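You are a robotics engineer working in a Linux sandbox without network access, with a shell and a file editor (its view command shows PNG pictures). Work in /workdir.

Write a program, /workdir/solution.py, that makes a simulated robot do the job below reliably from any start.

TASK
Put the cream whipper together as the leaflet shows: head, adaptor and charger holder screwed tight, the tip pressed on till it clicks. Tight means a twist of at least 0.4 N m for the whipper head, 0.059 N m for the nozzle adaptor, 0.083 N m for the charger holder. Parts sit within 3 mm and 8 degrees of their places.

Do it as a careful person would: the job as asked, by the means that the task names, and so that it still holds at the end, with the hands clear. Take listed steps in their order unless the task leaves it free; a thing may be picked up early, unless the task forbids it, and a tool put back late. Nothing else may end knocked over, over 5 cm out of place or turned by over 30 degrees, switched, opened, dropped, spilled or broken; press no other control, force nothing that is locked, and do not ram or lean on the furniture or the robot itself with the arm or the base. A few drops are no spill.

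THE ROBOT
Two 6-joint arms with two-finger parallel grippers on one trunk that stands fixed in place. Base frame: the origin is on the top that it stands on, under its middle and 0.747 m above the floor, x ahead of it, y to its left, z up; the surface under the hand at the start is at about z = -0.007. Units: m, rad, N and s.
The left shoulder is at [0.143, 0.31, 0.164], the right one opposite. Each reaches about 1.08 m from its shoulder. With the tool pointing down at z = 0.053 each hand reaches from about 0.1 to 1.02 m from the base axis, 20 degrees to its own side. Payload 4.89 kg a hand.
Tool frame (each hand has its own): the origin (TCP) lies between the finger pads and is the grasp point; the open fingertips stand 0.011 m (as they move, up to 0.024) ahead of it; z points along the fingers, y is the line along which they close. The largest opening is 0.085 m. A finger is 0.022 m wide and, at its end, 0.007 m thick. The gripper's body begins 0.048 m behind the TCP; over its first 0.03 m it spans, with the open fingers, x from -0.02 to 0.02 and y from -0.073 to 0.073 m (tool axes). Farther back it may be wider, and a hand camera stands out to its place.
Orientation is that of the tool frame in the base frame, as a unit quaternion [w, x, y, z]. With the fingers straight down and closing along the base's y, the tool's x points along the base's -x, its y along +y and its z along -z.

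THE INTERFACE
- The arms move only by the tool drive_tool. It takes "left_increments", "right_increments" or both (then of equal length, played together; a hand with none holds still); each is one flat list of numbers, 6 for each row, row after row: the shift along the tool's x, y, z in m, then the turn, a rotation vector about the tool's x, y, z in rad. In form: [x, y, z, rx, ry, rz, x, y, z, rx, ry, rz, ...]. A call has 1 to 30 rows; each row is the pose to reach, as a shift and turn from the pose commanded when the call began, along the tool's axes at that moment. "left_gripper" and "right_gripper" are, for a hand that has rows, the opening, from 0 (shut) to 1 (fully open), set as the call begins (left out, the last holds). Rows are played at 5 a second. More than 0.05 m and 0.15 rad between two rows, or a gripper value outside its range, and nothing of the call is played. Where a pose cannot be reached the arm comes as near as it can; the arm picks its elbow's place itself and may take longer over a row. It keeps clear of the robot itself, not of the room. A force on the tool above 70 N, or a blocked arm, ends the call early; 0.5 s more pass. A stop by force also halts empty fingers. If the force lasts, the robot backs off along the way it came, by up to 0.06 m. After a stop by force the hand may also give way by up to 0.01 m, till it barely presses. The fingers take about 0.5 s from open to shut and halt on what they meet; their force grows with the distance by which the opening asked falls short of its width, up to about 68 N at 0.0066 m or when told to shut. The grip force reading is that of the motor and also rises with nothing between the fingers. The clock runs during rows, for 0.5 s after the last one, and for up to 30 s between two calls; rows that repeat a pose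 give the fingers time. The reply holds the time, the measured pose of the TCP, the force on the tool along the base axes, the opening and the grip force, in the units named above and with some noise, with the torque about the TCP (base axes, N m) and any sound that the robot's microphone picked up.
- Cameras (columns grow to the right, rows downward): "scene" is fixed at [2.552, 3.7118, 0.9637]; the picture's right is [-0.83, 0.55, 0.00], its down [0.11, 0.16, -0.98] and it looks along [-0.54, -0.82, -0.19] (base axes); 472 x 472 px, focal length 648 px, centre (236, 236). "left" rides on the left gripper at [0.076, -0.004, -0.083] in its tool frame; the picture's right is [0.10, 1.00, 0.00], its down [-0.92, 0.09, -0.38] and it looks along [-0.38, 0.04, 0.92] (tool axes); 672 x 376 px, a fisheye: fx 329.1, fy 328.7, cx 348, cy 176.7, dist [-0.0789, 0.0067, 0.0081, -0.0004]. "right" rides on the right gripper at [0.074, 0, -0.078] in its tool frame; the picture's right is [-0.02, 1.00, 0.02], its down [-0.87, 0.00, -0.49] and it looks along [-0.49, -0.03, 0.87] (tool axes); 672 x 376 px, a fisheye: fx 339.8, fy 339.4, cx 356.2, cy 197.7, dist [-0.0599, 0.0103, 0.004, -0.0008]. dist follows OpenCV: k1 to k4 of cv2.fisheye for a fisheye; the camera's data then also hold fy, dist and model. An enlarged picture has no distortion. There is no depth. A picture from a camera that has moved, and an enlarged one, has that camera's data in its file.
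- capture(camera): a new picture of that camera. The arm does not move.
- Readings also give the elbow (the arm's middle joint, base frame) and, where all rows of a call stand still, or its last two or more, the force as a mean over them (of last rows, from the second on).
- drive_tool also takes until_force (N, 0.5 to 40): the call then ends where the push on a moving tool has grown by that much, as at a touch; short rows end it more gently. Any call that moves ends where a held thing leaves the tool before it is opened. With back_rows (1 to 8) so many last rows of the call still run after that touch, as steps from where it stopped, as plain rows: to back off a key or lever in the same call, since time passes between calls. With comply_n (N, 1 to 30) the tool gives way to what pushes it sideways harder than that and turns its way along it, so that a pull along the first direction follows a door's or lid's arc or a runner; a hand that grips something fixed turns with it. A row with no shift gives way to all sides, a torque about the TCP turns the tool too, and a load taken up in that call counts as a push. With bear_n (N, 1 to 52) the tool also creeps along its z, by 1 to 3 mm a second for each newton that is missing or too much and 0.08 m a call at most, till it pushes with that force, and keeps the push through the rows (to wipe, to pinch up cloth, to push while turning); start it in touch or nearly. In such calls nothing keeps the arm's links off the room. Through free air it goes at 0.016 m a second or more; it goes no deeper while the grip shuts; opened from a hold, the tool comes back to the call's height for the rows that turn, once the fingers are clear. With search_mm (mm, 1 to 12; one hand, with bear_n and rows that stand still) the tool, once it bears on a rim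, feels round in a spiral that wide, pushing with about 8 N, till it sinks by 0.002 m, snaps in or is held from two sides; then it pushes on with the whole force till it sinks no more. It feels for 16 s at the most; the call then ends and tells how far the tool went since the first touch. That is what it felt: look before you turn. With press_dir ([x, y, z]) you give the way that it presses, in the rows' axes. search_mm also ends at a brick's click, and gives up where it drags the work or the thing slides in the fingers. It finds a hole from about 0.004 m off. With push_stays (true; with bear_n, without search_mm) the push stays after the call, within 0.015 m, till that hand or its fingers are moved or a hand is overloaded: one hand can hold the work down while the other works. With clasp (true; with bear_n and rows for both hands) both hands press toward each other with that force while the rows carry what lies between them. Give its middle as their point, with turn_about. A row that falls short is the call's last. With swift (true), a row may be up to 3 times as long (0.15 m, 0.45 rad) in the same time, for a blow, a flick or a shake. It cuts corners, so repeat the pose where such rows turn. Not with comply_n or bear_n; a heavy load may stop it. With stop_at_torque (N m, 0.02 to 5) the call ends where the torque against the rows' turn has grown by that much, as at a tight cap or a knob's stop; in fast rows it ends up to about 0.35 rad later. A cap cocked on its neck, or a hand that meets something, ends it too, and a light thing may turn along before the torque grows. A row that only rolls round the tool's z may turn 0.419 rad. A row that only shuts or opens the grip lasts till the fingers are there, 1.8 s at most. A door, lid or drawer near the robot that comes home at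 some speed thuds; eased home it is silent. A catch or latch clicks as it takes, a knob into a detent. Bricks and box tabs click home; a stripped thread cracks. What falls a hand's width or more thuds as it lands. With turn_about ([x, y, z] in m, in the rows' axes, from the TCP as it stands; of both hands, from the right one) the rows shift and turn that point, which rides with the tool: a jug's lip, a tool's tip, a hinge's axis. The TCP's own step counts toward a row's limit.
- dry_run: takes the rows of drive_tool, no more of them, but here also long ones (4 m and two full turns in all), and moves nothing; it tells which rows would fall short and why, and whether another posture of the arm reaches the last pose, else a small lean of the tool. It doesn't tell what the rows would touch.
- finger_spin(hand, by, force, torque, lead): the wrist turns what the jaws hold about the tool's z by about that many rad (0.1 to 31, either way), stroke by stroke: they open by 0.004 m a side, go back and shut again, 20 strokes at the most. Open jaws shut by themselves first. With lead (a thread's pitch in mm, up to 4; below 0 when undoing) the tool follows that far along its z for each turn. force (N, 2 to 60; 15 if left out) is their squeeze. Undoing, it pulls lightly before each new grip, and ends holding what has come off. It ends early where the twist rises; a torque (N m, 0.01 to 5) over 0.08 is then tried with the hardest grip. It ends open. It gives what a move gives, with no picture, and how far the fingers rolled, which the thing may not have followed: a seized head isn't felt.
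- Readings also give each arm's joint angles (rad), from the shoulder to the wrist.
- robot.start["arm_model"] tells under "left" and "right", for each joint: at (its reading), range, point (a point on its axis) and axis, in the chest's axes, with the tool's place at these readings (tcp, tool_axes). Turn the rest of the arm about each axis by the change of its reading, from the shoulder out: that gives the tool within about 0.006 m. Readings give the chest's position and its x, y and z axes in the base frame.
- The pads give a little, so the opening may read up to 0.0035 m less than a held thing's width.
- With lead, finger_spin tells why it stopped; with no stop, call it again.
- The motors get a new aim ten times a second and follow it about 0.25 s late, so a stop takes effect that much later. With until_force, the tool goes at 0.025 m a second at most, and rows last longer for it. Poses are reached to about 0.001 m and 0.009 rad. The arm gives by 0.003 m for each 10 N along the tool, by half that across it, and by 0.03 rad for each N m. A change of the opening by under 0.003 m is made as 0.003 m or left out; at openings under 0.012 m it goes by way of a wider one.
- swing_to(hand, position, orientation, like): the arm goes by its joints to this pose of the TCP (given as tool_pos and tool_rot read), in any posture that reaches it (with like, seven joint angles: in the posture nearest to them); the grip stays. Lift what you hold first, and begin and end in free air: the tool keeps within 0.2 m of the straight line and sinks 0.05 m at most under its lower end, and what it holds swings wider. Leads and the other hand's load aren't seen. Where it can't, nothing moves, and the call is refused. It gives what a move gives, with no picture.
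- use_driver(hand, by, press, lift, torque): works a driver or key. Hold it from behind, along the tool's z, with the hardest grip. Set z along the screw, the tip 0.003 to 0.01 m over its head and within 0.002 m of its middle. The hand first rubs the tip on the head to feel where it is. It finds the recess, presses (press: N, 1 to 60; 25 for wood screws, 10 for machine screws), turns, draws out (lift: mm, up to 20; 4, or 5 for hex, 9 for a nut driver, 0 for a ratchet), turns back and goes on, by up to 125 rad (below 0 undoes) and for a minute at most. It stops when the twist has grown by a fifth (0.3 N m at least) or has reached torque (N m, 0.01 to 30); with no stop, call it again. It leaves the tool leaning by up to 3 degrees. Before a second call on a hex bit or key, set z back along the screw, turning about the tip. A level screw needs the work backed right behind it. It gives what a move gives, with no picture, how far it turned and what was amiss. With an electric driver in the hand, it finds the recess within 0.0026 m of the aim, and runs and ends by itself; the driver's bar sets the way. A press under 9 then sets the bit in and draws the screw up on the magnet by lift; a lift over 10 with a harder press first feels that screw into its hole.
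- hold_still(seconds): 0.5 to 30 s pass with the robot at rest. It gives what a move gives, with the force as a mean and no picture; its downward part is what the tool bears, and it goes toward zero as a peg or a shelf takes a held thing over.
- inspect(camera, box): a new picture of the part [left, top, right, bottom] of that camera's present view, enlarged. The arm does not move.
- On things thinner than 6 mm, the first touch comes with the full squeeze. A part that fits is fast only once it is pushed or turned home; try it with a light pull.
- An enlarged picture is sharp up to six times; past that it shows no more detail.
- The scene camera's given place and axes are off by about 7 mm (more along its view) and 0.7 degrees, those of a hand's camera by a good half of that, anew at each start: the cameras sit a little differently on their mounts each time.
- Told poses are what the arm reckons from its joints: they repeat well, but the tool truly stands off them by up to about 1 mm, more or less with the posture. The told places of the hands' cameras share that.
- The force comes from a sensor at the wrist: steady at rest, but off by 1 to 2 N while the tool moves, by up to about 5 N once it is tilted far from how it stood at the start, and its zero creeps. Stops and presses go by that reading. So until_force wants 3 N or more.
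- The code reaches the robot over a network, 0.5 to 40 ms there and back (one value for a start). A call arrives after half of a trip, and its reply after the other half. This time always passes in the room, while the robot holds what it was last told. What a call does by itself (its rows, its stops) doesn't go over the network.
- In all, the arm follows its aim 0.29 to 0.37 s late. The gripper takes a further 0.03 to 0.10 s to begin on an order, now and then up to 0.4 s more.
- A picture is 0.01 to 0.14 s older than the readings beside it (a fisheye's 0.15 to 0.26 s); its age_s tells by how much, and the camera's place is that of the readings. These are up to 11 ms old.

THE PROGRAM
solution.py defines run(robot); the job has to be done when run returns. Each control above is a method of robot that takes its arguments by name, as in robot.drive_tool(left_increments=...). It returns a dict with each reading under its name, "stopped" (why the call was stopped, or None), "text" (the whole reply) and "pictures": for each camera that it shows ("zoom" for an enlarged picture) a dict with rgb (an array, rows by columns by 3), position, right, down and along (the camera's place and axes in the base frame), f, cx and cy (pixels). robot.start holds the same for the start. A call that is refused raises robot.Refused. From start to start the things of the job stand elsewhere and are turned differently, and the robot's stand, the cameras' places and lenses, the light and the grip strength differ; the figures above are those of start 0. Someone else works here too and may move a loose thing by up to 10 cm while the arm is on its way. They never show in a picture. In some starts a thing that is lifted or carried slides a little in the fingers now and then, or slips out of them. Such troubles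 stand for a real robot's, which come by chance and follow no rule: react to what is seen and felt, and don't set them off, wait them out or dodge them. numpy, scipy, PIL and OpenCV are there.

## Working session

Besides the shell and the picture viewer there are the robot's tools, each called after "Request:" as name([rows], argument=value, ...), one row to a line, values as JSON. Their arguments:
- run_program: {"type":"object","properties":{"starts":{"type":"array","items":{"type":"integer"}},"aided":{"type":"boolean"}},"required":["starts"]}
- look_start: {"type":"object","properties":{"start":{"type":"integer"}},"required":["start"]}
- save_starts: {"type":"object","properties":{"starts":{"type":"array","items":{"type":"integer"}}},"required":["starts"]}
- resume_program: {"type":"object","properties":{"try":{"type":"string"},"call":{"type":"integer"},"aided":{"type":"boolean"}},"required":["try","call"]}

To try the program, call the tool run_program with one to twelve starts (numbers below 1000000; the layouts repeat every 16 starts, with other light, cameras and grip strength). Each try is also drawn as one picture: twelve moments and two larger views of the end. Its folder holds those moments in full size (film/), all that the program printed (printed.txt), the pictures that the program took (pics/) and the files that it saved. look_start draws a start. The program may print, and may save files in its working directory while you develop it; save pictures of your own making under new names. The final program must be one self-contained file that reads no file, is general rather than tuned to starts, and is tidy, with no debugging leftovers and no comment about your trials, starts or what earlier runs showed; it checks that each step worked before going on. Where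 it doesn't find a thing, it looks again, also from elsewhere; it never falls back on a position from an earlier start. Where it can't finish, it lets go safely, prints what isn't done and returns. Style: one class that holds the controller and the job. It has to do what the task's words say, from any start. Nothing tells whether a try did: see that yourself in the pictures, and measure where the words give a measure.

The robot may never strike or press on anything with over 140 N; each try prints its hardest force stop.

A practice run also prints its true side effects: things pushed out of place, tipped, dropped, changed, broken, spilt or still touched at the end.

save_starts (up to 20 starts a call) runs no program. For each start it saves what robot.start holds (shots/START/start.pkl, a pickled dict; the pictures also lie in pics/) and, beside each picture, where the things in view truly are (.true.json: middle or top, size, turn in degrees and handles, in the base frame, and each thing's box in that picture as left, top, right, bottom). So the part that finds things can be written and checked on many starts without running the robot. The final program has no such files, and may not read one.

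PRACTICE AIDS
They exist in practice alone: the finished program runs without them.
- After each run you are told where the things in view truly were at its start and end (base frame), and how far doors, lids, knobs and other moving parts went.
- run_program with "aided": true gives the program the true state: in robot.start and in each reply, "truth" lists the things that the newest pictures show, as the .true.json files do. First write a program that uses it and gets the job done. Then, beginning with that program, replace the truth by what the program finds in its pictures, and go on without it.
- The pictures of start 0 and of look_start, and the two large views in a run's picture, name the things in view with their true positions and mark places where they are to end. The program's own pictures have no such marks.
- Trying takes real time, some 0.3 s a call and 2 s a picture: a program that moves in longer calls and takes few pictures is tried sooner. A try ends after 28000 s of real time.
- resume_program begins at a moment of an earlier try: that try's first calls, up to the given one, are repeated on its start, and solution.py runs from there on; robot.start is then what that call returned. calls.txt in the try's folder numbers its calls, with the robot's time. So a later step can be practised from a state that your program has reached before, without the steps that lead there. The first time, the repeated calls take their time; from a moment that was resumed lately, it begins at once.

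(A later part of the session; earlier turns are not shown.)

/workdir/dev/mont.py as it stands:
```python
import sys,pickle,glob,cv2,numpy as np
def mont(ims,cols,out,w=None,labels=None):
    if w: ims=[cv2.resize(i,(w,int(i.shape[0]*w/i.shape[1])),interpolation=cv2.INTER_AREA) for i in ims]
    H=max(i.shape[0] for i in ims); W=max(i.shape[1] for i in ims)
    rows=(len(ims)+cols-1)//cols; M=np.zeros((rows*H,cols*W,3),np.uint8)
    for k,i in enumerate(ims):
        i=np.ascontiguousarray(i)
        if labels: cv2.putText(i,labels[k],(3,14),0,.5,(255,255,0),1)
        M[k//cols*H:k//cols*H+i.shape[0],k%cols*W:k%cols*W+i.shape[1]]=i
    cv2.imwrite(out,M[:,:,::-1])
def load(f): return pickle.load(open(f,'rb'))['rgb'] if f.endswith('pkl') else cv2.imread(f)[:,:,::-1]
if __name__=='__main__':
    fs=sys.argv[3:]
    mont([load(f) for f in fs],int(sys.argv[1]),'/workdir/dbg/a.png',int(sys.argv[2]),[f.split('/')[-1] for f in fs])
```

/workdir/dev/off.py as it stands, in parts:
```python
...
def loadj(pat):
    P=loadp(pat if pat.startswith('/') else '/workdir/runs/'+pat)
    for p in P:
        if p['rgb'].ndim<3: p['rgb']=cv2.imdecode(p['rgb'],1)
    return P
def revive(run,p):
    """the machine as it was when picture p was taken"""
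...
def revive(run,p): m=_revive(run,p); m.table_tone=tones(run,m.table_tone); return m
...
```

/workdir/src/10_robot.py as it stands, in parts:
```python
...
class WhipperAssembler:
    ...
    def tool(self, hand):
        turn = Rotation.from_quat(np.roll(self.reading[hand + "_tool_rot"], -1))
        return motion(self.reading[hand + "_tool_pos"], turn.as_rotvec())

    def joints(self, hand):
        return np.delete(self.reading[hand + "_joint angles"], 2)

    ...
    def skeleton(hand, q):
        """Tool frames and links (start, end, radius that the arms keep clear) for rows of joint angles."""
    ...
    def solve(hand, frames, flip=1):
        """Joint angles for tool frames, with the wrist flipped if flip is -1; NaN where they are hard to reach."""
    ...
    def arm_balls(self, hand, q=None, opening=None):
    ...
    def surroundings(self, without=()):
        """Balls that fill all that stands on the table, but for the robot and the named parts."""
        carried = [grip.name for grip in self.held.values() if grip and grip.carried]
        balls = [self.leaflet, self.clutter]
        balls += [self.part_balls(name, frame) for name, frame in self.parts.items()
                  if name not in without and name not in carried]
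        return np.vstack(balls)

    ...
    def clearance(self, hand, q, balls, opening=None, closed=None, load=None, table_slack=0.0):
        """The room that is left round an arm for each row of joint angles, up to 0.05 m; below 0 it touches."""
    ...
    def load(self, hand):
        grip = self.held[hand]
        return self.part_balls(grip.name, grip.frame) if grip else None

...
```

```bash
cd /workdir; cat src/45_act.py
```

```text
    # ------------------------------------------------------------------ taking and putting down

    def grasp(self, hand, name, carried=False):
        """Shuts the jaws on a part and checks that it is between them."""
        self.set_jaws(hand, 0)
        tool, width = self.tool(hand), self.width(hand)
        wanted, across = self.span(name, tool), not self.lengthwise(name, tool)
        if not (0.2 * wanted if name == "gasket" else wanted - 5 * MM) < width < wanted + 3 * MM:
            self.set_jaws(hand, max(width, wanted) + JAW_PLAY)
            self.forget(name)
            raise RuntimeError(f"the {name} is not between the fingers")
        frame = np.linalg.inv(tool) @ (self.gripped(name, tool) if name == "gasket" and across else self.parts[name])
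        if carried and across:
            frame = pose(frame[:3, 3] * [1, 0, 1], frame[:3, 2] * [1, 0, 1], frame[:3, 0])
        self.held[hand] = SimpleNamespace(name=name, frame=frame, width=width, span=wanted, pick=tool, carried=carried,
                                          squash=width / wanted if name == "gasket" and across else 1.0)

    def lost(self, hand):
        return abs(self.width(hand) - self.held[hand].width) > 4 * MM

    def release(self, hand):
        """Opens the jaws and lifts them clear of the part."""
        name, frame = self.held[hand].name, self.tool(hand) @ self.held[hand].frame
        self.set_jaws(hand, self.held[hand].span + JAW_PLAY)
        self.held[hand] = None
        self.note(name, frame)
        if not self.withdraw(hand, UP * self.hover(name)):
            self.withdraw(hand, -0.04 * self.tool(hand)[:3, 2])

    def measure_grip(self, hand):
        """Sees how a carried part sits in the fingers; gives how far its foot is from where it was thought to be."""
        grip = self.held[hand]
        view = self.zoom_on(hand, grip.name, self.tool(hand) @ grip.frame)
        if self.lost(hand):
            raise RuntimeError(f"the {grip.name} has left the fingers")
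        before, pivot = view.tool @ grip.frame, view.tool @ motion(UP * 0.015)
        spread = np.array([MM, 0.4 * MM, MM, 0.01, 0.05, 0.03 if grip.name == "head" else 0.01, 0])
        fit = self.fit_part([view], grip.name, before, pivot, spread, grip.squash)
        slid = self.fit_part([view], grip.name, before, pivot, spread * [3, 1, 3, 1, 3, 1, 0], grip.squash)
        if slid.quality > max(1.2 * fit.quality, 1.8 * LEAST_FIT[grip.name]):
            fit = slid
        if fit.quality < LEAST_FIT[grip.name]:
            raise RuntimeError(f"the {grip.name} can't be made out in the fingers")
        grip.frame = np.linalg.inv(view.tool) @ fit.frame
        return np.linalg.norm((fit.frame - before)[:3, 3])

    def take(self, hand, name, pick):
        width, grip = self.span(name, pick), np.linalg.inv(self.parts[name]) @ pick
        self.park(OTHER[hand], self.parts[name][:3, 3])
        self.set_jaws(hand, width + 2 * JAW_PLAY)
        self.go(hand, shifted(pick, UP * self.hover(name)))
        self.sight(hand, name)
        pick = self.parts[name] @ grip
        self.set_jaws(hand, width + JAW_PLAY)
        self.align(hand, shifted(pick, UP * (self.hover(name) - 0.012)), 0.7 * MM)
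        self.lower(hand, (self.tool(hand) - pick)[2, 3], 0.025, until_force=6)
        if (self.tool(hand) - pick)[2, 3] > 3 * MM:
            self.forget(name)
            raise RuntimeError(f"the fingers met something above the {name}")
        self.grasp(hand, name, carried=True)
        self.lower(hand, -self.hover(name))
        self.measure_grip(hand)

    def put_down(self, hand, frame):
        """Puts the carried part down on the table in a given frame, by feel alone if it can't be made out."""
        grip = self.held[hand]
        self.go(hand, shifted(frame, UP * 0.03) @ np.linalg.inv(grip.frame))
        with contextlib.suppress(RuntimeError):
            self.measure_grip(hand)
            self.align(hand, shifted(frame, UP * 0.008) @ np.linalg.inv(grip.frame), 2 * MM)
        self.touch(hand, (self.tool(hand) @ grip.frame - frame)[2, 3] + 4 * MM, 0.008)
        self.release(hand)
        self.forget(grip.name)

    def put_aside(self, hand):
        """Puts the carried part down as it lay, at its old place or at another that is free."""
        grip = self.held[hand]
        self.note(grip.name, grip.pick @ grip.frame)
        spots = self.handy_spots(grip.name)
        if self.random.random() > self.variety:
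            spots = np.vstack([self.footprint(grip.name, self.parts[grip.name]), spots])
        score, frame = self.choose_stand(hand, grip.name, grip.pick, np.eye(4), spots, self.obstacles(hand))
        if score == -np.inf:
            raise RuntimeError(f"there is no place to put the {grip.name} down")
        self.put_down(hand, frame)

    def drag(self, name):
        """Draws a part that is hemmed in a little way into the open."""
        choice = self.choose_drag(name)
        if not choice:
            raise RuntimeError(f"no hand gets at the {name}")
        hand, tool, shift = choice
        self.park(OTHER[hand], self.parts[name][:3, 3])
        self.set_jaws(hand, 0)
        self.go(hand, shifted(tool, UP * 0.03))
        self.align(hand, shifted(tool, UP * 0.008), MM)
        if self.touch(hand, 0.014, 0.008):
            rows = np.outer(np.arange(1, 13) / 12, np.r_[shift @ tool[:3, :3], 0, 0, 0])
            self.drive(hand, rows, bear_n=5, press_dir=(-UP @ tool[:3, :3]).tolist())
            self.note(name, shifted(self.parts[name], 0.8 * shift))
        self.withdraw(hand, UP * 0.03)
        self.forget(name)

    def relocate(self, name, spots=None):
        """Moves a part to one of the spots, or to where it is easier to take, and finds it there."""
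        if spots is None:
            spots = self.handy_spots(name)
        move = self.choose_move(name, spots, [hand for hand in HANDS if not self.held[hand]])
        if not move and self.steadied():
            self.let_go()
            move = self.choose_move(name, spots, HANDS)
        if move:
            hand, pick, frame = move
            place = frame @ np.linalg.inv(self.parts[name]) @ pick
            self.take(hand, name, pick)
            self.put_down(hand, pose(frame[:3, 3], frame[:3, 2], (place @ self.held[hand].frame)[:3, 0]))
        else:
            self.drag(name)
        self.locate(name)

    def locate(self, name):
        if name not in self.parts and not self.search(name):
            self.let_go()
            raise RuntimeError(f"the {name} is nowhere to be seen")

    # ------------------------------------------------------------------ steadying the bottle

    def steadied(self):
        return self.helper is not None and self.held[self.helper] is not None and not self.held[self.helper].carried

    def helping_arm(self):
        """Balls that fill the helping arm while it steadies the bottle."""
        if self.hold is None:
            return np.zeros((0, 4))
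        return self.arm_balls(self.helper, self.hold, 2 * self.radius("bottle"))

    def top_part(self):
        return "head" if "head" in self.fitted else "bottle"

    def arrange(self):
        """Sees to it that the bottle stands where one hand can steady it and the other can work on it."""
        def in_place():
            frame = self.parts["bottle"]
            return self.site is not None and frame[2, 2] > 0.99 and np.linalg.norm(frame[:3, 3] - self.site) < 0.008

        self.locate("bottle")
        for _ in range(4):
            if self.steadied() or in_place():
                return
            self.hold = self.site = None
            found = self.choose_site()
            if len(self.fitted) > 1 and not found:
                break
            if not in_place():
                self.relocate("bottle", self.site[None] if found else None)
        raise RuntimeError("the bottle can't be steadied")

    def steady(self):
        if self.steadied():
            return
        hand = self.helper
        self.park(self.worker)
        self.set_jaws(hand, OPEN)
        hold = self.skeleton(hand, self.hold)[0][0]
        self.go(hand, self.before_hold(hand, self.hold))
        hold = shifted(hold, (self.parts["bottle"][:3, 3] - self.site) * [1, 1, 0])
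        self.sight(hand, self.top_part())
        self.align(hand, hold @ motion(-UP * (STAND_OFF - 0.005)), MM)
        try:
            self.align(hand, hold, MM)
            self.grasp(hand, "bottle")
        except RuntimeError:
            self.set_jaws(hand, OPEN)
            self.withdraw(hand, -hold[:3, 2] * STAND_OFF)
            raise

    def let_go(self):
        if self.steadied():
            self.park(self.worker)
            self.set_jaws(self.helper, OPEN)
            self.held[self.helper] = None
            self.withdraw(self.helper, -self.tool(self.helper)[:3, 2] * STAND_OFF)

    # ------------------------------------------------------------------ fitting the parts

    def foot_above(self, hand, stage):
        grip = self.held[hand]
        return (self.tool(hand) @ grip.frame)[2, 3] - self.seat(grip.name, stage)[2]

    def set_on(self, name):
        """Carries the part in the working hand to its seat and lowers it as far as it goes."""
        hand, grip = self.worker, self.held[self.worker]
        for _ in range(4):
            score, place = self.choose_place(hand, name, grip.frame, self.joints(hand), self.helping_arm(), -MM)
            if score == -np.inf:
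                raise RuntimeError(f"the {name} can't be set on in this grip")
            self.go(hand, shifted(place, self.seat(name, 0) - self.seat(name, 1) + UP * 0.02), low=True)
            if self.measure_grip(hand) < 2 * MM:
                break
        frame = pose(self.seat(name, 0) + UP * 0.005, UP, (self.tool(hand) @ grip.frame)[:3, 0])
        self.align(hand, frame @ np.linalg.inv(grip.frame))
        self.touch(hand, self.foot_above(hand, 2) + 2 * MM)
        if name == "tip":
            self.press(hand, 26)
        if self.foot_above(hand, 1) > {"gasket": 4, "adaptor": 8, "holder": 8}.get(name, 2) * MM:
            self.press(hand, {"piston": 20, "tip": 36}.get(name, 10), search_mm=3)
        if self.lost(hand) or self.foot_above(hand, 0) > {"gasket": 2, "tip": -1.5}.get(name, -1) * MM:
            raise RuntimeError(f"the {name} did not go on")
        grip.carried = False
        self.note(name, self.tool(hand) @ grip.frame)

    def summit(self, name):
        """The way from a part's foot to the middle of its top; of the head, to the top of its valve port."""
        if name == "head":
            return self.parts[name][:3, 0] * PORTS["valve port"] * MM * self.scale + UP * self.length("valve port")
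        return UP * self.length(name)

    def come_over(self, name, offset, opening, closed, turning=False):
        """Brings the working hand, pointing down, over a part on the whipper.

        Gives how far it has to go down for the fingertips to be at an offset from the part's foot.
        """
        hand, frame = self.worker, self.parts[name]
        foot = np.r_[self.seat(name, 1)[:2], frame[2, 3]]
        frames = pose(foot + offset + UP * self.fingertip(closed), -UP, heading(np.radians(np.arange(0, 360, 5))))
        q = self.solve(hand, frames)
        room = self.clearance(hand, q, self.obstacles(hand, [name, "bottle", "gasket"]), opening, closed)
        if name == "head" and turning:
            room[np.abs(frames[:, :3, 1] @ frame[:3, 1]) > 0.65] = -1
        ease = self.roll_left(hand, q) if turning else -np.abs(q - self.joints(hand))[:, 5]
        best = np.argmax(100 * np.minimum(room, 0.006) + 0.1 * np.nan_to_num(ease))
        if room[best] < -MM:
            raise RuntimeError(f"there is no room above the {name}")
        drop = (self.summit(name) - offset)[2] + self.radius(name) * np.hypot(*frame[:2, 2]) + 0.008
        self.set_jaws(hand, opening)
        self.go(hand, shifted(frames[best], UP * (drop + 0.014)), low=True)
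        self.align(hand, shifted(frames[best], UP * drop), 0.35 * MM if turning else 0.7 * MM)
        return (self.tool(hand) - frames[best])[2, 3]

    def reach_round(self, name):
        """Puts the open fingers round a part on the whipper from above, with the wrist wound back."""
        hand, width = self.worker, 2 * self.radius(name)
        if self.held[hand]:
            self.release(hand)
        self.parts[name][2, 3] = min(self.parts[name][2, 3], self.seat(name, 1)[2])
        height = (GRIPS[name][0] + 1) * MM * self.scale
        drop = self.come_over(name, UP * height, width + JAW_PLAY, width, turning=True)
        if self.lower(hand, drop, 0.025, until_force=6)["stopped"]:
            self.forget(name)
            raise RuntimeError(f"the fingers met something above the {name}")

    def wind_down(self, name):
        """Screws a part down in long strokes until the twist rises."""
        hand = self.worker
        for _ in range(16):
            if not self.held[hand] or self.roll_left(hand, self.joints(hand)) < 0.5:
                self.reach_round(name)
                self.grasp(hand, name)
            angle = min(self.roll_left(hand, self.joints(hand)), 2.99)
            if self.turn(hand, self.seat(name, 1), angle, 0.39 * MM * self.scale * angle, stop_at_torque=0.3)["stopped"]:
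                break
        self.reach_round(name)

    def settle(self, name):
        """Rests a loose sleeve on the rim of its port and lets go, so that it finds the thread by itself."""
        hand = self.worker
        self.reach_round(name)
        centred = self.tool(hand)
        for side in (1, -1, 1, -1):
            self.grasp(hand, name)
            loose = not self.lower(hand, -0.008, 0.012, until_force=6)["stopped"]
            if loose:
                self.align(hand, centred @ motion((side * 2.4 * MM, 0, -0.008)))
                self.touch(hand, 0.009, 0.006)
            self.set_jaws(hand, 2 * self.radius(name) + JAW_PLAY)
            self.held[hand] = None
            self.align(hand, centred)
            if not loose:
                break

    def spin_down(self, name):
        """Spins a light part down between the fingers until the twist rises."""
        hand = self.worker
        (self.settle if name == "holder" else self.reach_round)(name)
        self.grasp(hand, name)
        force, torque = (25, 0.25) if name == "holder" else (15, 0.1)
        for _ in range(3):
            reply = self.call("finger_spin", hand=hand, by=30, force=force, torque=torque, lead=2.0 * self.scale)
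            if "stopped" in reply["text"]:
                break
        self.note(name, self.tool(hand) @ self.held[hand].frame)
        self.held[hand] = None
        if self.roll_left(hand, self.joints(hand)) < 0.7:
            self.roll(hand, -1.2)

    def work_free(self, name):
        """Works a part past a stiff spot with short, firm twists, easing off after each, until it turns lightly."""
        hand, opening = self.worker, 2 * self.radius(name) + JAW_PLAY / 2
        self.reach_round(name)
        unloaded, stroke, light = self.twist(hand), 0.15, 0.0
        for _ in range(STROKES):
            if self.roll_left(hand, self.joints(hand)) < 0.5:
                self.set_jaws(hand, opening)
                self.roll(hand, -2.8)
            if self.roll(hand, stroke, opening=0)["stopped"] or light > 1.2:
                break
            twist = self.twist(hand) - unloaded
            light = light + stroke if twist < 0.2 else 0.0
            if not light:
                self.drive(hand, [(0, 0, 0, 0, 0, 0.01), (0, 0, 0, 0, 0, 0.06 * (twist < 0.52) - stroke)], opening)
                stroke = np.clip(stroke + 0.05 * (0.8 - twist), 0.12, 0.3)
        self.set_jaws(hand, opening)

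    def tighten(self, name):
        """Twists the part between the fingers a little at a time, well past tight; gives the twist that it took."""
        hand, twists = self.worker, [0.0]
        self.rest()
        unloaded = self.twist(hand)
        self.grasp(hand, name)
        for _ in range(25):
            self.drive(hand, [(0, 0, 0, 0, 0, 0.02)] * 3)
            twists.append(self.twist(hand) - unloaded)
            if min(twists[-2:]) > max(2 * TWISTS[name], TWISTS[name] + 0.1):
                break
        self.release(hand)
        return sorted(twists)[-2]

    def feel_top(self, name, forces=()):
        """Finds a part's height with the fingertips on its top, after pushing it with each of the forces."""
        hand = self.worker
        opening = 0.03 * self.scale if name == "gasket" else 0.0
        self.come_over(name, self.summit(name), opening, opening)
        to_foot = self.fingertip(opening) - TIP_GIVE * (1 + max(forces, default=0) / 50) + self.summit(name)[2]
        touched = self.touch(hand, self.tool(hand)[2, 3] - to_foot - self.seat(name, 2)[2] + 5 * MM)
        for force in forces:
            if touched and not (name == "tip" and self.clicked):
                self.press(hand, force, rows=20 if force > 50 else 8)
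        foot = np.r_[self.seat(name, 2)[:2], self.tool(hand)[2, 3] - to_foot]
        self.withdraw(hand, UP * 0.04)
        self.note(name, pose(foot, UP, self.parts[name][:3, 0]))
        if not touched:
            self.forget(name)
            raise RuntimeError(f"the {name} is not on its seat")

    def is_home(self, name):
        return self.parts[name][2, 3] - self.seat(name, 2)[2] < 2.6 * MM

    def screw(self, name):
        """Screws a part down as far as it goes and finds out how far that is."""
        (self.wind_down if name == "head" else self.spin_down)(name)
        twist = self.tighten(name)
        if name == "head":
            self.measure(name)
            self.note("bottle", shifted(self.parts["bottle"], (self.parts[name][:3, 3] - self.seat(name, 2)) * [1, 1, 0]))
        self.feel_top(name)
        if twist < 1.2 * TWISTS[name]:
            raise RuntimeError(f"the {name} is not tight")

    def fasten(self, name):
        """Screws or pushes a part home and checks that it got there."""
        hand = self.worker
        if name in TWISTS:
            self.screw(name)
            if name == "holder" and not self.is_home(name):
                self.work_free(name)
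                self.screw(name)
        else:
            if self.held[hand]:
                self.release(hand)
            self.feel_top(name, PUSHES[name])
        if not self.is_home(name):
            raise RuntimeError(f"the {name} is not home")
        self.fitted[name] = np.linalg.inv(self.parts["bottle"]) @ self.parts[name]
```

```bash
cd /workdir; cat src/50_job.py; cat dev/off.py; cat dev/full.py
```

```text
    # ------------------------------------------------------------------ the job

    def calibrate(self, hand):
        """Learns how a camera sits on its hand and how it shows the table; gives its views all round."""
        self.set_jaws(hand, OPEN)
        pads = [self.zoom(hand, placed(self.tool(hand), (0, y, -0.005)), 0.028) for y in (-0.046, 0.046)]
        self.mount[hand] = self.fit_mount(pads)
        views = self.look_round(hand, LOOKOUT * MIRROR[hand])
        tones = []
        for view in views:
            pixels = self.project(view, grid(np.arange(0.1, 0.4, 0.01), np.arange(-0.3, 0.3, 0.01), [self.table]))
            tones.append(self.sample(view.tone, pixels)[self.sample(view.clear.astype(np.float32), pixels, 0) > 0.9])
        self.table_tone[hand, True] = np.median(np.vstack(tones), 0)
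        for view in views:
            self.balance(view)
        below = np.r_[self.tool(hand)[:2, 3], self.table]
        patch = below + grid(*[np.linspace(-0.05, 0.05, 20)] * 2, [0])
        close, wide = (self.sample(view.tone, self.project(view, patch)) for view in (self.zoom(hand, below, 0.1), views[-1]))
        self.table_tone[hand, False] = np.median(close - wide, 0)
        return views

    def feel_table(self, views):
        """Finds the table's height with the fingertips, at a bare spot."""
        spots, room = self.free_spots(self.surroundings())
        room = np.minimum(room, self.on_map(ndimage.distance_transform_edt(self.bare_map(views) > 0.5) * CELL, spots))
        spots = spots[np.argsort(0.1 * np.linalg.norm(spots - (0.35, 0, 0), axis=1) - np.minimum(room, 0.06))[:20]]
        for spot, hand in itertools.product(spots, HANDS):
            q = self.solve(hand, pose(spot + UP * 0.045, -UP, heading(np.arange(12) * np.pi / 6)))
            free = self.clearance(hand, q, np.vstack([self.surroundings(), self.standing_by(OTHER[hand])]), 0.0) > 0.02
            if free.any():
                self.park(OTHER[hand])
                self.set_jaws(hand, 0)
                self.go(hand, min(q[free], key=lambda posture: np.abs(posture - self.joints(hand)).max()))
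                touched = self.touch(hand, 0.04)
                height = self.tool(hand)[2, 3] - self.fingertip(0.0) + TIP_GIVE
                self.withdraw(hand, UP * 0.05)
                if touched:
                    self.table = height
                    return
        raise RuntimeError("the table was not felt")

    def survey(self):
        """Finds the room's fixed things and all the parts."""
        for hand in HANDS:
            self.withdraw(hand, UP * max(LOOKOUT[2] - 0.01 - self.tool(hand)[2, 3], 0))
        for hand in sorted(HANDS, key=lambda hand: -self.tool(hand)[1, 3] * MIRROR[hand][1]):
            self.go(hand, pose(LOOKOUT * MIRROR[hand], -UP, (-1, 0, 0)))
        self.table_tone = {}
        views = [view for hand in HANDS for view in self.calibrate(hand)]
        self.find_table(views)
        self.find_wall(views, self.find_leaflet(views))
        self.rule_out(views, self.leaflet)
        self.parts = {}
        self.clutter = np.vstack([self.part_balls("bottle", pose(point)) for point in self.sightings("bottle", views)[:2]])
        self.feel_table(views)
        for name in ("gasket", "piston", "adaptor", "charger", "bottle", "holder", "tip", "head"):
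            if name == "bottle":
                self.clutter = self.clutter[:0]
            if self.find(name, self.sightings(name, views)) or self.search(name):
                self.rule_out(views, self.part_balls(name, self.parts[name]))
            elif name in ("gasket", "bottle"):
                raise RuntimeError(f"the {name} is nowhere to be seen")
        self.find_clutter(views)

    def bring(self, name):
        """Takes a part to its seat, by way of another place or attitude if it can't be taken as it lies."""
        for _ in range(4):
            pick = self.choose_pick(self.worker, name, self.helping_arm())
            if pick is not None:
                self.steady()
                self.measure(self.top_part())
                self.take(self.worker, name, pick)
                return self.set_on(name)
            self.relocate(name)
        raise RuntimeError(f"no grip takes the {name} to its seat")

    def add(self, name):
        self.clicked = False
        self.arrange()
        self.locate(name)
        if not self.on_seat(name):
            self.bring(name)
        elif not self.steadied():
            self.steady()
            self.measure(self.top_part())
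        self.fasten(name)

    def lift_clear(self, hand):
        """Raises a hand that is close to something."""
        for _ in range(2):
            room = self.clearance(hand, self.joints(hand), self.surroundings(), load=self.load(hand))[0]
            if room < 0.02 and self.tool(hand)[2, 3] < 0.35:
                self.withdraw(hand, UP * 0.05)

    def recover(self):
        """After a mishap, lifts the working hands clear and puts down what is still carried."""
        self.rest()
        for hand, grip in self.held.items():
            if hand == self.helper and self.steadied():
                continue
            if grip and self.lost(hand):
                self.held[hand] = None
                self.note(grip.name, self.tool(hand) @ grip.frame)
                self.forget(grip.name)
            elif grip and not grip.carried:
                self.release(hand)
            self.lift_clear(hand)
            if self.held[hand]:
                self.put_aside(hand)

    def start_afresh(self, name):
        """After repeated setbacks, doubts where a part was seen and thinks again about how to hold the bottle."""
        self.let_go()
        self.locate("bottle")
        if name in self.parts and not self.on_seat(name):
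            self.forget(name)
            del self.last_seen[name]
        self.locate(name)
        self.choose_site()

    def persist(self, step, *arguments):
        """Tries a step until it has worked, each time a little differently; tells whether it did."""
        for attempt in range(ATTEMPTS):
            self.variety = min(0.06 * attempt, 0.5)
            try:
                if attempt:
                    self.recover()
                if attempt % 4 == 3 and arguments:
                    self.start_afresh(*arguments)
                step(*arguments)
                return True
            except Exception as error:
                self.report(error)
        return False

    @staticmethod
    def report(error):
        print(f"Setback: {error}")

    def clear_away(self):
        self.recover()
        self.let_go()
        for hand in HANDS:
            self.park(hand)

    def give_up(self):
        """Sets down whatever is still held, straight under where it is, and takes the hands off it."""
        for hand, grip in self.held.items():
            if grip:
                if grip.carried:
                    self.touch(hand, self.lowest_point(grip.name, self.tool(hand) @ grip.frame) - self.table, 0.025)
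                self.set_jaws(hand, grip.span + JAW_PLAY)
                self.held[hand] = None
                self.withdraw(hand, -self.tool(hand)[:3, 2] * STAND_OFF)

    def assemble(self):
        if self.persist(self.survey):
            all(self.persist(self.add, name) for name in PARTS[1:])
        if not self.persist(self.clear_away):
            self.give_up()
        missing = [name for name in PARTS if name not in self.fitted]
        print(f"Not done: {', '.join(missing)} not fitted." if missing else "The whipper is put together.")


def run(robot):
    WhipperAssembler(robot).assemble()
"""offline harness"""
import glob,pickle,time,sys
exec(''.join(open(f).read() for f in sorted(glob.glob('/workdir/src/[0-9]*.py'))))
from mont import mont
np.set_printoptions(precision=4,suppress=True,linewidth=170)
def loadp(pat): return [pickle.load(open(f,'rb')) for f in sorted(glob.glob(pat))]
def machine(start):
    return WhipperAssembler(SimpleNamespace(start=pickle.load(open(f'/workdir/shots/{start}/start.pkl','rb'))))
def view(m,p):
    m.reading.update(p['state']); return m.make_view(p['hand'],p)
def draw(m,v,pts,im=None,col=(255,0,255)):
    im=np.ascontiguousarray(v.lens['rgb'][...,:3]).copy() if im is None else im
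    for u in m.project(v,pts):
        if np.all(abs(u)<3000): cv2.circle(im,tuple(int(x) for x in np.round(u*8)),10,col,-1,cv2.LINE_AA,3)
    return im
def drawpart(m,v,name,F,im=None,col=(255,0,255),s=None):
    return draw(m,v,m.outline(m.solids(name),v,F@np.diag([MM*(s or m.scale)]*3+[1]))[0],im,col)
def loadj(pat):
    P=loadp(pat if pat.startswith('/') else '/workdir/runs/'+pat)
    for p in P:
        if p['rgb'].ndim<3: p['rgb']=cv2.imdecode(p['rgb'],1)
    return P
def revive(run,p):
    """the machine as it was when picture p was taken"""
    import re
    m=machine(0); fs=sorted(glob.glob(f'/workdir/runs/{run}/state*.pkl'),key=lambda f:int(re.findall(r'state(\d+)',f)[0]))
    if fs: d=pickle.load(open(fs[0],'rb')); d['edge_distance']=d['edge_distance'].astype(float); m.__dict__.update(d)
    m.__dict__.update(p['me']); m.reading.update(p['state'])
    for h in HANDS:
        for f in sorted(glob.glob(f'/workdir/runs/{run}/p*calibrate*.pkl')):
            c=pickle.load(open(f,'rb'))
            if c['hand']==h and 'dist' in c:
                r=dict(m.reading); m.reading.update(c['state']); m.told_mount[h]=np.linalg.inv(m.tool(h))@pose(c['position'],c['along'],c['right']); m.lens[h]={k:c[k] for k in ('f','fy','cx','cy','dist')}; m.reading=r; break
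    return m
def restore(run,call):
    """the machine at a saved state"""
    p=loadp(f'/workdir/runs/{run}/p0006*')[0] if glob.glob(f'/workdir/runs/{run}/p0006*') else loadp(sorted(glob.glob(f'/workdir/runs/{run}/p0*'))[0])[0]
    m=revive(run,p); d=pickle.load(open(f'/workdir/runs/{run}/state{call}.pkl','rb')); d['edge_distance']=d['edge_distance'].astype(float)
    m.reading.update(d.pop('reading0')); m.__dict__.update(d); return m
import os
def tones(run,old):
    """old runs: a stand-in for the enlarged pictures' table tone"""
    if not old or isinstance(next(iter(old)),tuple): return old
    f=f'/tmp/T{run}.pkl'
    if not os.path.exists(f):
        mix=np.array([[1,0,1/3],[-1,-1,1/3],[0,1,1/3]],np.float32); T={h:[] for h in HANDS}
        for g in sorted(glob.glob(f'/workdir/runs/{run}/p*examine*')+glob.glob(f'/workdir/runs/{run}/p*sight*')):
            p=loadj(g)[0]; T[p['hand']].append(np.median((np.log(p['rgb'][::8,::8].astype(np.float32)+12)@mix).reshape(-1,3),0))
        pickle.dump({h:np.median(t,0) for h,t in T.items() if t},open(f,'wb'))
    Z=pickle.load(open(f,'rb')); new={(h,True):t for h,t in old.items()}
    new.update({(h,False):np.float32(np.r_[Z.get(h,t)[:2],t[2]]) for h,t in old.items()}); return new
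_revive,_restore=revive,restore
def revive(run,p): m=_revive(run,p); m.table_tone=tones(run,m.table_tone); return m
def restore(run,c): m=_restore(run,c); m.table_tone=tones(run,m.table_tone); return m


import pickle, time, traceback, re
np.set_printoptions(precision=4, suppress=True, linewidth=200)
def mm(v): return '(' + ' '.join('%.1f' % (x * 1e3) for x in np.ravel(v)) + ')'
class Dev(WhipperAssembler):
    n = 0; calls = 0; SAVE = True; LIMIT = 6000
    def __init__(s, robot):
        s.truth = {}; s.fresh = set(); s.t0 = time.time(); s.tag = ''; s.heed(robot.start); super().__init__(robot)
    def heed(s, r):
        if r.get('truth'):
            s.fresh = {t['name'].split()[-1] for t in r['truth']}
            for t in r['truth']: s.truth[t['name'].split()[-1]] = t
    def log(s, *a):
        with open('log.txt', 'a') as f: print('#%d' % s.calls, *a, file=f)
    def call(s, control, **k):
        r = super().call(control, **k); s.heed(r); s.calls += 1
        if time.time() - s.t0 > s.LIMIT: print('TIME OUT'); raise SystemExit
        extra = [re.sub(r'; the commanded pose.*', '', l) for l in r['text'].split('\n') if not l.startswith(('left_', 'right_', 'time_s', 'chest', 'head pan', 'left joints', 'right joints')) and 'of its own' not in l and l]
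        opts = {a: (round(b, 3) if isinstance(b, float) else b) for a, b in k.items() if 'increments' not in a and a not in ('press_dir', 'turn_about', 'hand') and not ('gripper' in a and b > 0)}
        h = k.get('hand') or ('left' if 'left_increments' in k else 'right' if 'right_increments' in k else None)
        g = s.reading
        if h and (extra or opts): s.log('   .', h[0].upper(), opts, extra, mm(g[h + '_tool_pos']), 'F', g[h + '_force'], 'M', g[h + '_ft_torque'], 'w', g[h + '_grip_width'])
        if control in ('capture', 'inspect') and s.SAVE:
            h = k['camera']; p = r['pictures']['zoom' if control == 'inspect' else h]
            who = [f.name for f in traceback.extract_stack() if f.name in ('calibrate', 'search', 'examine', 'sight', 'measure', 'measure_grip')]
            p = dict(p, rgb=cv2.imencode('.jpg', p['rgb'][..., :3], [cv2.IMWRITE_JPEG_QUALITY, 97])[1], hand=h, state={k: v for k, v in g.items() if k not in ('pictures', 'text', 'truth')}, truth=dict(s.truth), me=s.state(small=True), calls=s.calls)
            pickle.dump(p, open(f'p{s.calls:04d}_{who[-1] if who else "x"}_{s.tag}.pkl', 'wb'))
        return r
    KEYS = ('parts', 'last_seen', 'fitted', 'scale', 'table', 'walls', 'mount', 'table_tone', 'held', 'worker', 'helper', 'hold', 'site', 'truth', 'calls', 'leaflet', 'clutter', 'edge_distance')
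    def state(s, small=False):
        d = {k: getattr(s, k) for k in s.KEYS[:-3 if small else None]}
        if not small: d['edge_distance'] = d['edge_distance'].astype(np.float16); d['reading0'] = {k: v for k, v in s.reading.items() if k not in ('pictures', 'text', 'truth')}
        return d
    def report(s, e):
        tb = traceback.extract_tb(e.__traceback__)
        s.log('!! SETBACK', repr(e), '<'.join(f.name for f in tb[::-1] if 'super()' not in (f.line or '')))
        pickle.dump(s.state(), open(f'state{s.calls}.pkl', 'wb'))
        if not isinstance(e, RuntimeError): traceback.print_exc(); s.bug = True
    bug = False
    def recover(s):
        if s.bug: raise SystemExit
        super().recover()
    def off(s, n, F=None):
        if n not in s.fresh or (F is None and n not in s.parts): return ''
        t = s.truth[n]; F = s.parts[n] if F is None else F; c = np.array(t['centre'], float); a = np.radians(t['yaw'])
        if n == 'head' and t['tilt'] < 10:
            c = np.r_[c[:2], t['foot_top_z'][0]] - heading(a + np.pi / 2) * (t['size'][1] - t['size'][0]) / 2
            return 'ERR %s yaw %.0f tilt %d' % (mm(F[:3, 3] - c), (np.degrees(np.arctan2(F[1, 0], F[0, 0]) - a) + 180) % 360 - 180, t['tilt'])
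        return 'ERR %s tilt %.0f/%d' % (mm(s.middle(n, F) - c), np.degrees(np.arccos(np.clip(F[2, 2], -1, 1))), t['tilt'])
    def fit_part(s, views, name, *a, **k):
        r = super().fit_part(views, name, *a, **k); s.qs.append(round(float(r.quality), 2)); return r
    qs = []
    def examine(s, n, p, *a):
        s.tag = n; s.qs = []; r = super().examine(n, p, *a); s.log('examine', n, mm(p), 'x%d' % (r * 10), s.qs, s.off(n), 'scale %.3f' % s.scale if n == 'gasket' else ''); return r
    def sight(s, h, n):
        s.tag = n; s.qs = []; b = s.parts[n]
        try: super().sight(h, n)
        finally: s.log('sight', h, n, s.qs, mm((s.parts[n] - b)[:3, 3]) if n in s.parts else '', s.off(n))
    def measure(s, n):
        s.tag = n; s.qs = []; b = s.parts[n]
        try: super().measure(n)
        finally: s.log('measure', n, s.qs, mm((s.parts[n] - b)[:3, 3]) if n in s.parts else '', s.off(n))
    def measure_grip(s, h):
        g = s.held[h]; s.tag = g.name; s.qs = []; b = g.frame
        try: return super().measure_grip(h)
        finally: s.log('grip', g.name, s.qs, mm((g.frame - b)[:3, 3]), '%.1fdeg' % np.degrees(np.linalg.norm(step_between(b, g.frame)[3:])), s.off(g.name, s.tool(h) @ g.frame))
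    def feel_table(s, v):
        super().feel_table(v); t = s.truth.get('bottle'); s.log('table', mm(s.table), t and (t['foot_top_z'], 'scale %.3f' % (t['size'][2] / .122)))
    def choose_site(s):
        t = time.time(); r = super().choose_site(); s.log('SITE', r, s.helper, r and (mm(s.site), mm(s.parts['bottle'][:3, 3]), s.hold.round(2)), '%.0fs' % (time.time() - t)); return r
    def take(s, h, n, pick):
        s.log('TAKE', h, n, 'lean %.0f' % (np.degrees(np.arccos(-pick[2, 2].clip(-1, 1))) * np.sign(pick[2, 0] + 1e-6)), 'to axis %.0f' % np.degrees(np.arccos(np.clip(-pick[:3, 2] @ s.parts[n][:3, 2], -1, 1)))); super().take(h, n, pick)
    def relocate(s, n, spots=None):
        s.log('RELOCATE', n); super().relocate(n, spots)
    def foot_above(s, h, stage):
        r = super().foot_above(h, stage)
        if stage < 2: s.log('foot', s.held[h].name, mm((s.tool(h) @ s.held[h].frame)[:3, 3] - s.seat(s.held[h].name, 1)))
        return r
    def twist(s, h): r = super().twist(h); s.tw.append(r); return r
    tw = []
    def tighten(s, n):
        s.tw = []; r = super().tighten(n); s.log('TWIST', n, '%.2f' % r, s.tw); return r
    def work_free(s, n):
        s.tw = []; log = s.log; s.log = lambda *a: None
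        try: super().work_free(n)
        finally: s.log = log; s.log('WORKED', len(s.tw), 'grip', s.reading[s.helper + '_finger_force'], s.tw[:14], s.tw[-14:])
    def fasten(s, n):
        try: super().fasten(n)
        finally:
            if 'truth' in s.robot.start and 'bottle' in s.parts: s.tag = n; s.zoom(s.helper, s.parts['bottle'][:3, 3] + UP * .165 * s.scale, .06)
            if n in s.parts: s.log('HOME', n, mm(s.parts[n][2, 3] - s.seat(n, 2)[2]), s.off(n))
    def persist(s, step, *a):
        r = super().persist(step, *a); s.log('=====', step.__name__, *a, r, 'sim %.0fs real %.0fs' % (s.reading['time_s'], time.time() - s.t0))
        pickle.dump(s.state(), open(f'state{s.calls}.pkl', 'wb')); return r
def run(robot):
    try: Dev(robot).assemble()
    except SystemExit: pass
```

```bash
cd /workdir; grep -n "" runs/088_start185/log.txt | awk -F'#' '{split($2,a," "); if (a[1]>=588) print}' | cut -c1-330; ls runs/088_start185 | tail -30; grep "SITE" runs/088_start185/log.txt; sed -n 165,182p src/10_robot.py
```

```text
157:#590 measure head [0.31, 0.11, 0.31] (-2.0 0.5 0.0) 
158:#590 TAKE right tip lean -15 to axis 75
159:#595 sight right tip [0.48] (-0.2 -0.1 0.0) 
160:#598    . R {'until_force': 6} [] (270.7 -149.8 26.0) F [1.2, 0.1, 0.7] M [-0.04, 0.18, 0.03] w 0.0283
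161:#599    . R {'right_gripper': 0.0} [] (270.7 -149.8 26.1) F [1.3, -0.1, 1.1] M [-0.01, 0.18, 0.04] w 0.0156
162:#602 grip tip [0.38, 0.39] (-0.8 -0.1 0.3) 0.4deg 
163:#606 grip tip [0.3, 0.3] (-0.4 0.0 0.4) 0.3deg 
164:#614    . R {'until_force': 4} ['the right wrist leant on something, up to 4 N', 'stopped in row 5 (right hand): the force on the tool changed by as much as was asked'] (234.1 43.5 205.5) F [0.1, 0.5, -4.3] M [-0.16, -0.13, 0.06] w 0.0156
165:#615    . R {'bear_n': 26} ['the right wrist leant on something, up to 7 N', 'heard: snap'] (234.5 43.8 198.6) F [2.7, 1.9, 23.1] M [-0.07, 0.27, 0.09] w 0.0156
166:#615 foot tip (-0.8 1.3 -5.0)
167:#615 foot tip (-0.8 1.3 -5.0)
168:#618    . R {'right_gripper': 0.0} [] (234.2 43.5 243.4) F [0.9, 0.4, -0.1] M [-0.12, 0.03, 0.05] w 0.0
169:#622    . R {'until_force': 4} ['stopped in row 7 (right hand): the force on the tool changed by as much as was asked'] (213.8 47.8 226.1) F [0.4, -0.2, 1.3] M [0.05, 0.09, -0.01] w 0.0
170:#623 HOME tip (1.2) 
171:#623 ===== add tip True sim 1129s real 2259s
172:#630 ===== clear_away True sim 1147s real 2282s
p0322_sight_adaptor.pkl
p0329_measure_grip_adaptor.pkl
p0333_measure_grip_adaptor.pkl
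p0369_measure_head.pkl
p0373_measure_head.pkl
p0378_sight_charger.pkl
p0385_measure_grip_charger.pkl
p0388_measure_grip_charger.pkl
p0403_measure_head.pkl
p0407_measure_head.pkl
p0413_sight_holder.pkl
p0420_measure_grip_holder.pkl
p0424_measure_grip_holder.pkl
p0586_measure_head.pkl
p0590_measure_head.pkl
p0595_sight_tip.pkl
p0602_measure_grip_tip.pkl
p0606_measure_grip_tip.pkl
pics
printed.txt
solution.py
state109.pkl
state185.pkl
state276.pkl
state310.pkl
state366.pkl
state400.pkl
state583.pkl
state623.pkl
state630.pkl
#109 SITE True left ('(205.0 35.0 -2.8)', '(315.4 -280.7 -2.8)', array([ 1.24,  0.38,  2.65,  1.46, -2.18, -0.  ])) 28s
                 (knuckle - 0.022 * link, centre, 0.042),
                 (centre - 0.022 * z, centre + 0.12 * z, 0.042)]
        mirror = MIRROR[hand]
        frames = pose((centre + HAND_LENGTH * z) * mirror, z * mirror, x * mirror)
        return frames, [(a * mirror, b * mirror, radius) for a, b, radius in links]

    @staticmethod
    def solve(hand, frames, flip=1):
        """Joint angles for tool frames, with the wrist flipped if flip is -1; NaN where they are hard to reach."""
        frames = np.reshape(frames, (-1, 4, 4))
        x, z, position = (frames[:, :3, column] * MIRROR[hand] for column in (0, 2, 3))
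        centre = position - HAND_LENGTH * z - SHOULDER
        radius = np.hypot(centre[:, 0], centre[:, 1])
        with np.errstate(invalid="ignore"):
            base = np.arctan2(centre[:, 1], centre[:, 0]) - np.arcsin(WRIST_SIDE / radius)
            ahead, side = heading(base), heading(base + np.pi / 2)
            pitch = np.arctan2(-flip * np.sum(z * ahead, 1), -flip * z[:, 2])
            link = np.cos(pitch)[:, None] * ahead - np.sin(pitch)[:, None] * UP
```

```bash
cd /workdir/dev; cat > w185.py <<'E'
exec(open('off.py').read())
p=loadj('088_start185/p0606*')[0]
m=revive('088_start185',p)
h='right'
q=m.joints(h); T=m.tool(h); print(q, '\n',T); print('left',m.joints('left'), m.tool('left'))
for z in (T[2,3],0.215,0.2055,0.1986):
    F=T.copy(); F[:3,3]=(0.2343,0.0437,z)
    qq=m.solve(h,F,np.sign(q[4]))
    print(z,qq, {k:m.clearance(h,qq,b,0.0156).round(4) for k,b in dict(none=np.zeros((0,4)),leaf=m.leaflet,clut=m.clutter,arm=m.arm_balls('left'),parts=m.surroundings(['tip','adaptor'])).items()})
fr,links=m.skeleton(h,qq)
for a,b,r in links: print(a[0],b[0],r)
print(m.walls, m.leaflet[[0,16,-17,-1]], m.clutter.shape)
print(m.clutter[:,:3].min(0),m.clutter[:,:3].max(0))
for a,b,r in m.skeleton('left',m.joints('left'))[1]: print(a[0],b[0],r)
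E
python3 w185.py; ls ../runs/088_start185/ ../runs/088_start185/film | grep -v "^p0\|state"; cat ../runs/088_start185/printed.txt | tail; sed -n 612,618p ../runs/088_start185/calls.txt | cut -c1-300
```

```text
[0.578 0.443 1.562 0.775 0.857 0.218] 
 [[-0.2506  0.1624 -0.9544  0.2342]
 [ 0.0333  0.9867  0.1591  0.0428]
 [ 0.9675  0.0081 -0.2527  0.2275]
 [ 0.      0.      0.      1.    ]]
left [ 1.244  0.384  2.646  1.464 -2.185 -0.003] [[-0.0027 -0.5892  0.808   0.1936]
 [ 0.0009 -0.808  -0.5892  0.0421]
 [ 1.     -0.0009  0.0027  0.0693]
 [ 0.      0.      0.      1.    ]]
0.2275 [[0.5789 0.4448 1.5595 0.7746 0.8562 0.2202]] {'none': array([0.05]), 'leaf': array([0.0236]), 'clut': array([0.05]), 'arm': array([0.05]), 'parts': array([0.0118])}
0.215 [[0.5789 0.4576 1.5755 0.8033 0.8562 0.2202]] {'none': array([0.05]), 'leaf': array([0.0161]), 'clut': array([0.05]), 'arm': array([0.05]), 'parts': array([0.008])}
0.2055 [[0.5789 0.4678 1.587  0.825  0.8562 0.2202]] {'none': array([0.05]), 'leaf': array([0.0112]), 'clut': array([0.05]), 'arm': array([0.05]), 'parts': array([0.0058])}
0.1986 [[0.5789 0.4754 1.595  0.8407 0.8562 0.2202]] {'none': array([0.05]), 'leaf': array([0.0069]), 'clut': array([0.05]), 'arm': array([0.05]), 'parts': array([0.0043])}
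[ 0.06  -0.42   0.034] [ 0.06  -0.42   0.164] 0.1
[ 0.0381 -0.3865  0.164 ] [-0.0221 -0.2944  0.164 ] 0.088
[-0.0221 -0.2944  0.164 ] [ 0.1408 -0.188   0.5419] 0.076
[ 0.2119 -0.2968  0.5419] [ 0.1353 -0.1796  0.5419] 0.095
[ 0.219  -0.3077  0.5419] [ 0.507  -0.1195  0.3541] 0.058
[ 0.5136 -0.1295  0.3541] [ 0.4671 -0.0584  0.3541] 0.064
[ 0.4314 -0.0172  0.3748] [0.4655 0.0051 0.2598] 0.042
[0.4865 0.0016 0.2654] [0.351  0.0242 0.2295] 0.042
[(array([0.7913, 0.6115, 0.    ]), np.float64(0.524))] [[ 0.5924 -0.2565 -0.005   0.016 ]
 [ 0.7317 -0.122   0.2722  0.016 ]
 [ 0.2868  0.0601 -0.005   0.016 ]
 [ 0.426   0.1945  0.2722  0.016 ]] (175, 4)
[ 0.34   -0.528   0.0072] [0.468  0.184  0.0072]
[0.06  0.42  0.034] [0.06  0.42  0.164] 0.1
[0.0221 0.4072 0.164 ] [-0.0821  0.3718  0.164 ] 0.088
[-0.0821  0.3718  0.164 ] [-0.031   0.2211  0.558 ] 0.076
[0.0922 0.2628 0.558 ] [-0.0404  0.2178  0.558 ] 0.095
[0.1045 0.267  0.558 ] [0.1185 0.2256 0.1685] 0.058
[0.1299 0.2295 0.1685] [0.0494 0.2022 0.1685] 0.064
[-0.0018  0.1849  0.1905] [-0.0016  0.1844  0.0685] 0.042
[-0.0194  0.1974  0.0684] [0.0953 0.1137 0.069 ] 0.042
../runs/088_start185/:
calls.txt
film
film.png
log.txt
pics
printed.txt
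solution.py

../runs/088_start185/film:
00_0s.png
01_35s.png
02_73s.png
03_107s.png
04_157s.png
05_242s.png
06_334s.png
07_468s.png
08_699s.png
09_818s.png
10_967s.png
11_1147s.png
The whipper is put together.
612 1111.8 s drive_tool
613 1112.8 s drive_tool
614 1114.3 s drive_tool
615 1116.5 s drive_tool
616 1117.9 s drive_tool
617 1119.1 s drive_tool
618 1120.1 s drive_tool
```

View /workdir/runs/088_start185/film.png

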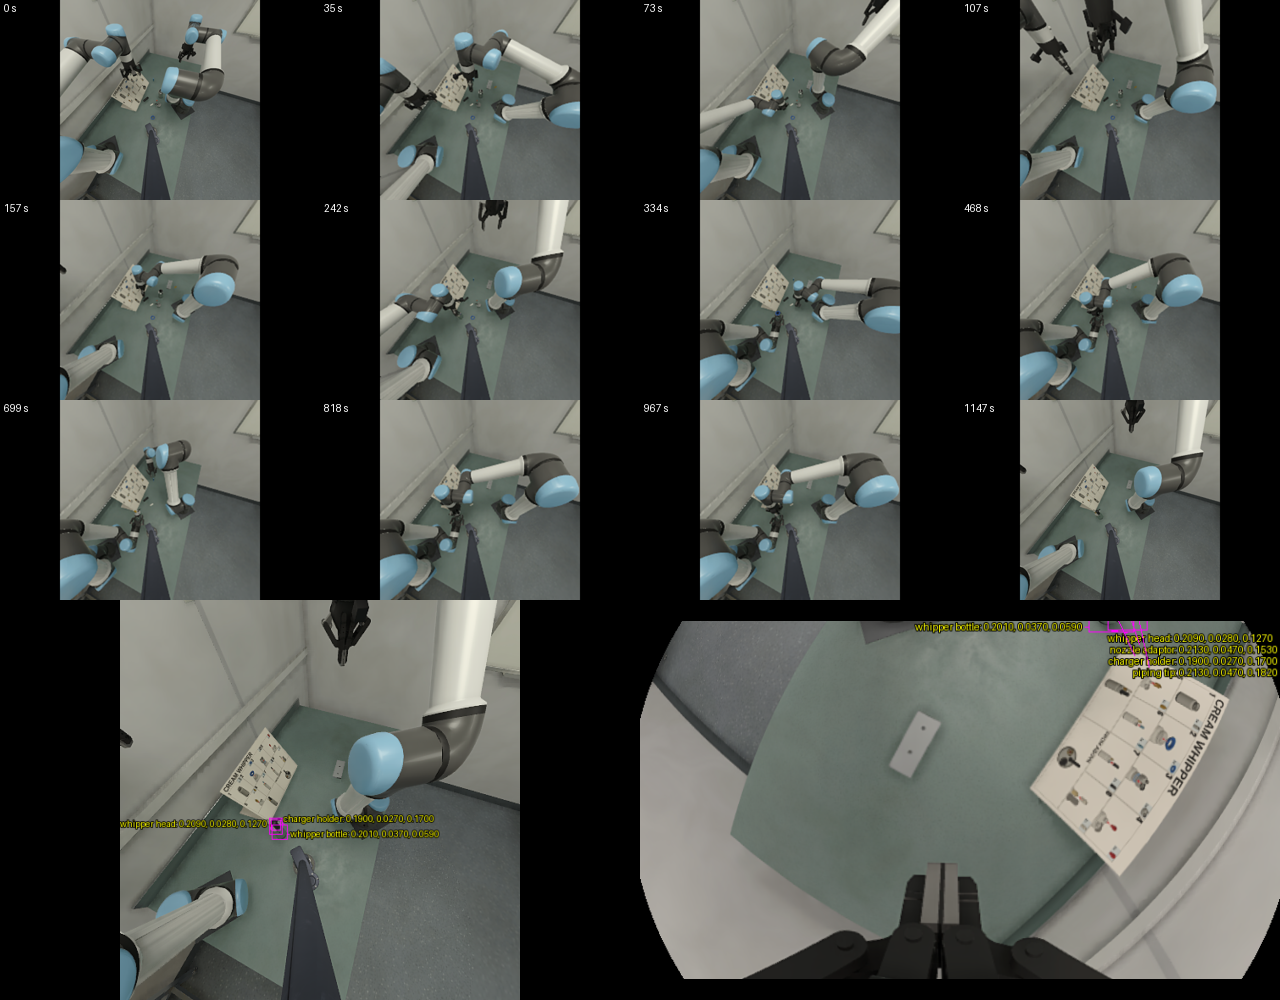

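```bash
cd /workdir; python3 - <<'E'
import json,glob
for s in (9,25):
    for f in sorted(glob.glob(f'shots/{s}/pics/*.true.json')):
        d=json.load(open(f))
        L=d if isinstance(d,list) else d.get('things',d)
        for t in L:
            if 'leaf' in t['name'] or 'stand' in t['name']: print(s,f[-20:],t)
E
```

```text
9 s/000_left.true.json {'name': 'leaflet', 'centre': [0.499, -0.03, 0.131], 'size': [0.424, 0.194, 0.268], 'yaw': -46.0, 'tilt': 0, 'foot_top_z': [-0.003, 0.265], 'box': [194, 40, 632, 440]}
9 /000_right.true.json {'name': 'leaflet', 'centre': [0.499, -0.03, 0.131], 'size': [0.424, 0.194, 0.268], 'yaw': -46.0, 'tilt': 0, 'foot_top_z': [-0.003, 0.265], 'box': [461, 37, 665, 418]}
9 /000_scene.true.json {'name': 'leaflet', 'centre': [0.499, -0.03, 0.131], 'size': [0.424, 0.194, 0.268], 'yaw': -46.0, 'tilt': 0, 'foot_top_z': [-0.003, 0.265], 'box': [95, 141, 198, 269]}
25 s/000_left.true.json {'name': 'leaflet', 'centre': [0.499, -0.03, 0.131], 'size': [0.424, 0.194, 0.268], 'yaw': -46.0, 'tilt': 0, 'foot_top_z': [-0.003, 0.265], 'box': [156, -88, 674, 323]}
25 /000_right.true.json {'name': 'leaflet', 'centre': [0.499, -0.03, 0.131], 'size': [0.424, 0.194, 0.268], 'yaw': -46.0, 'tilt': 0, 'foot_top_z': [-0.003, 0.265], 'box': [488, 31, 698, 392]}
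25 /000_scene.true.json {'name': 'leaflet', 'centre': [0.499, -0.03, 0.131], 'size': [0.424, 0.194, 0.268], 'yaw': -46.0, 'tilt': 0, 'foot_top_z': [-0.003, 0.265], 'box': [36, 190, 71, 219]}
```

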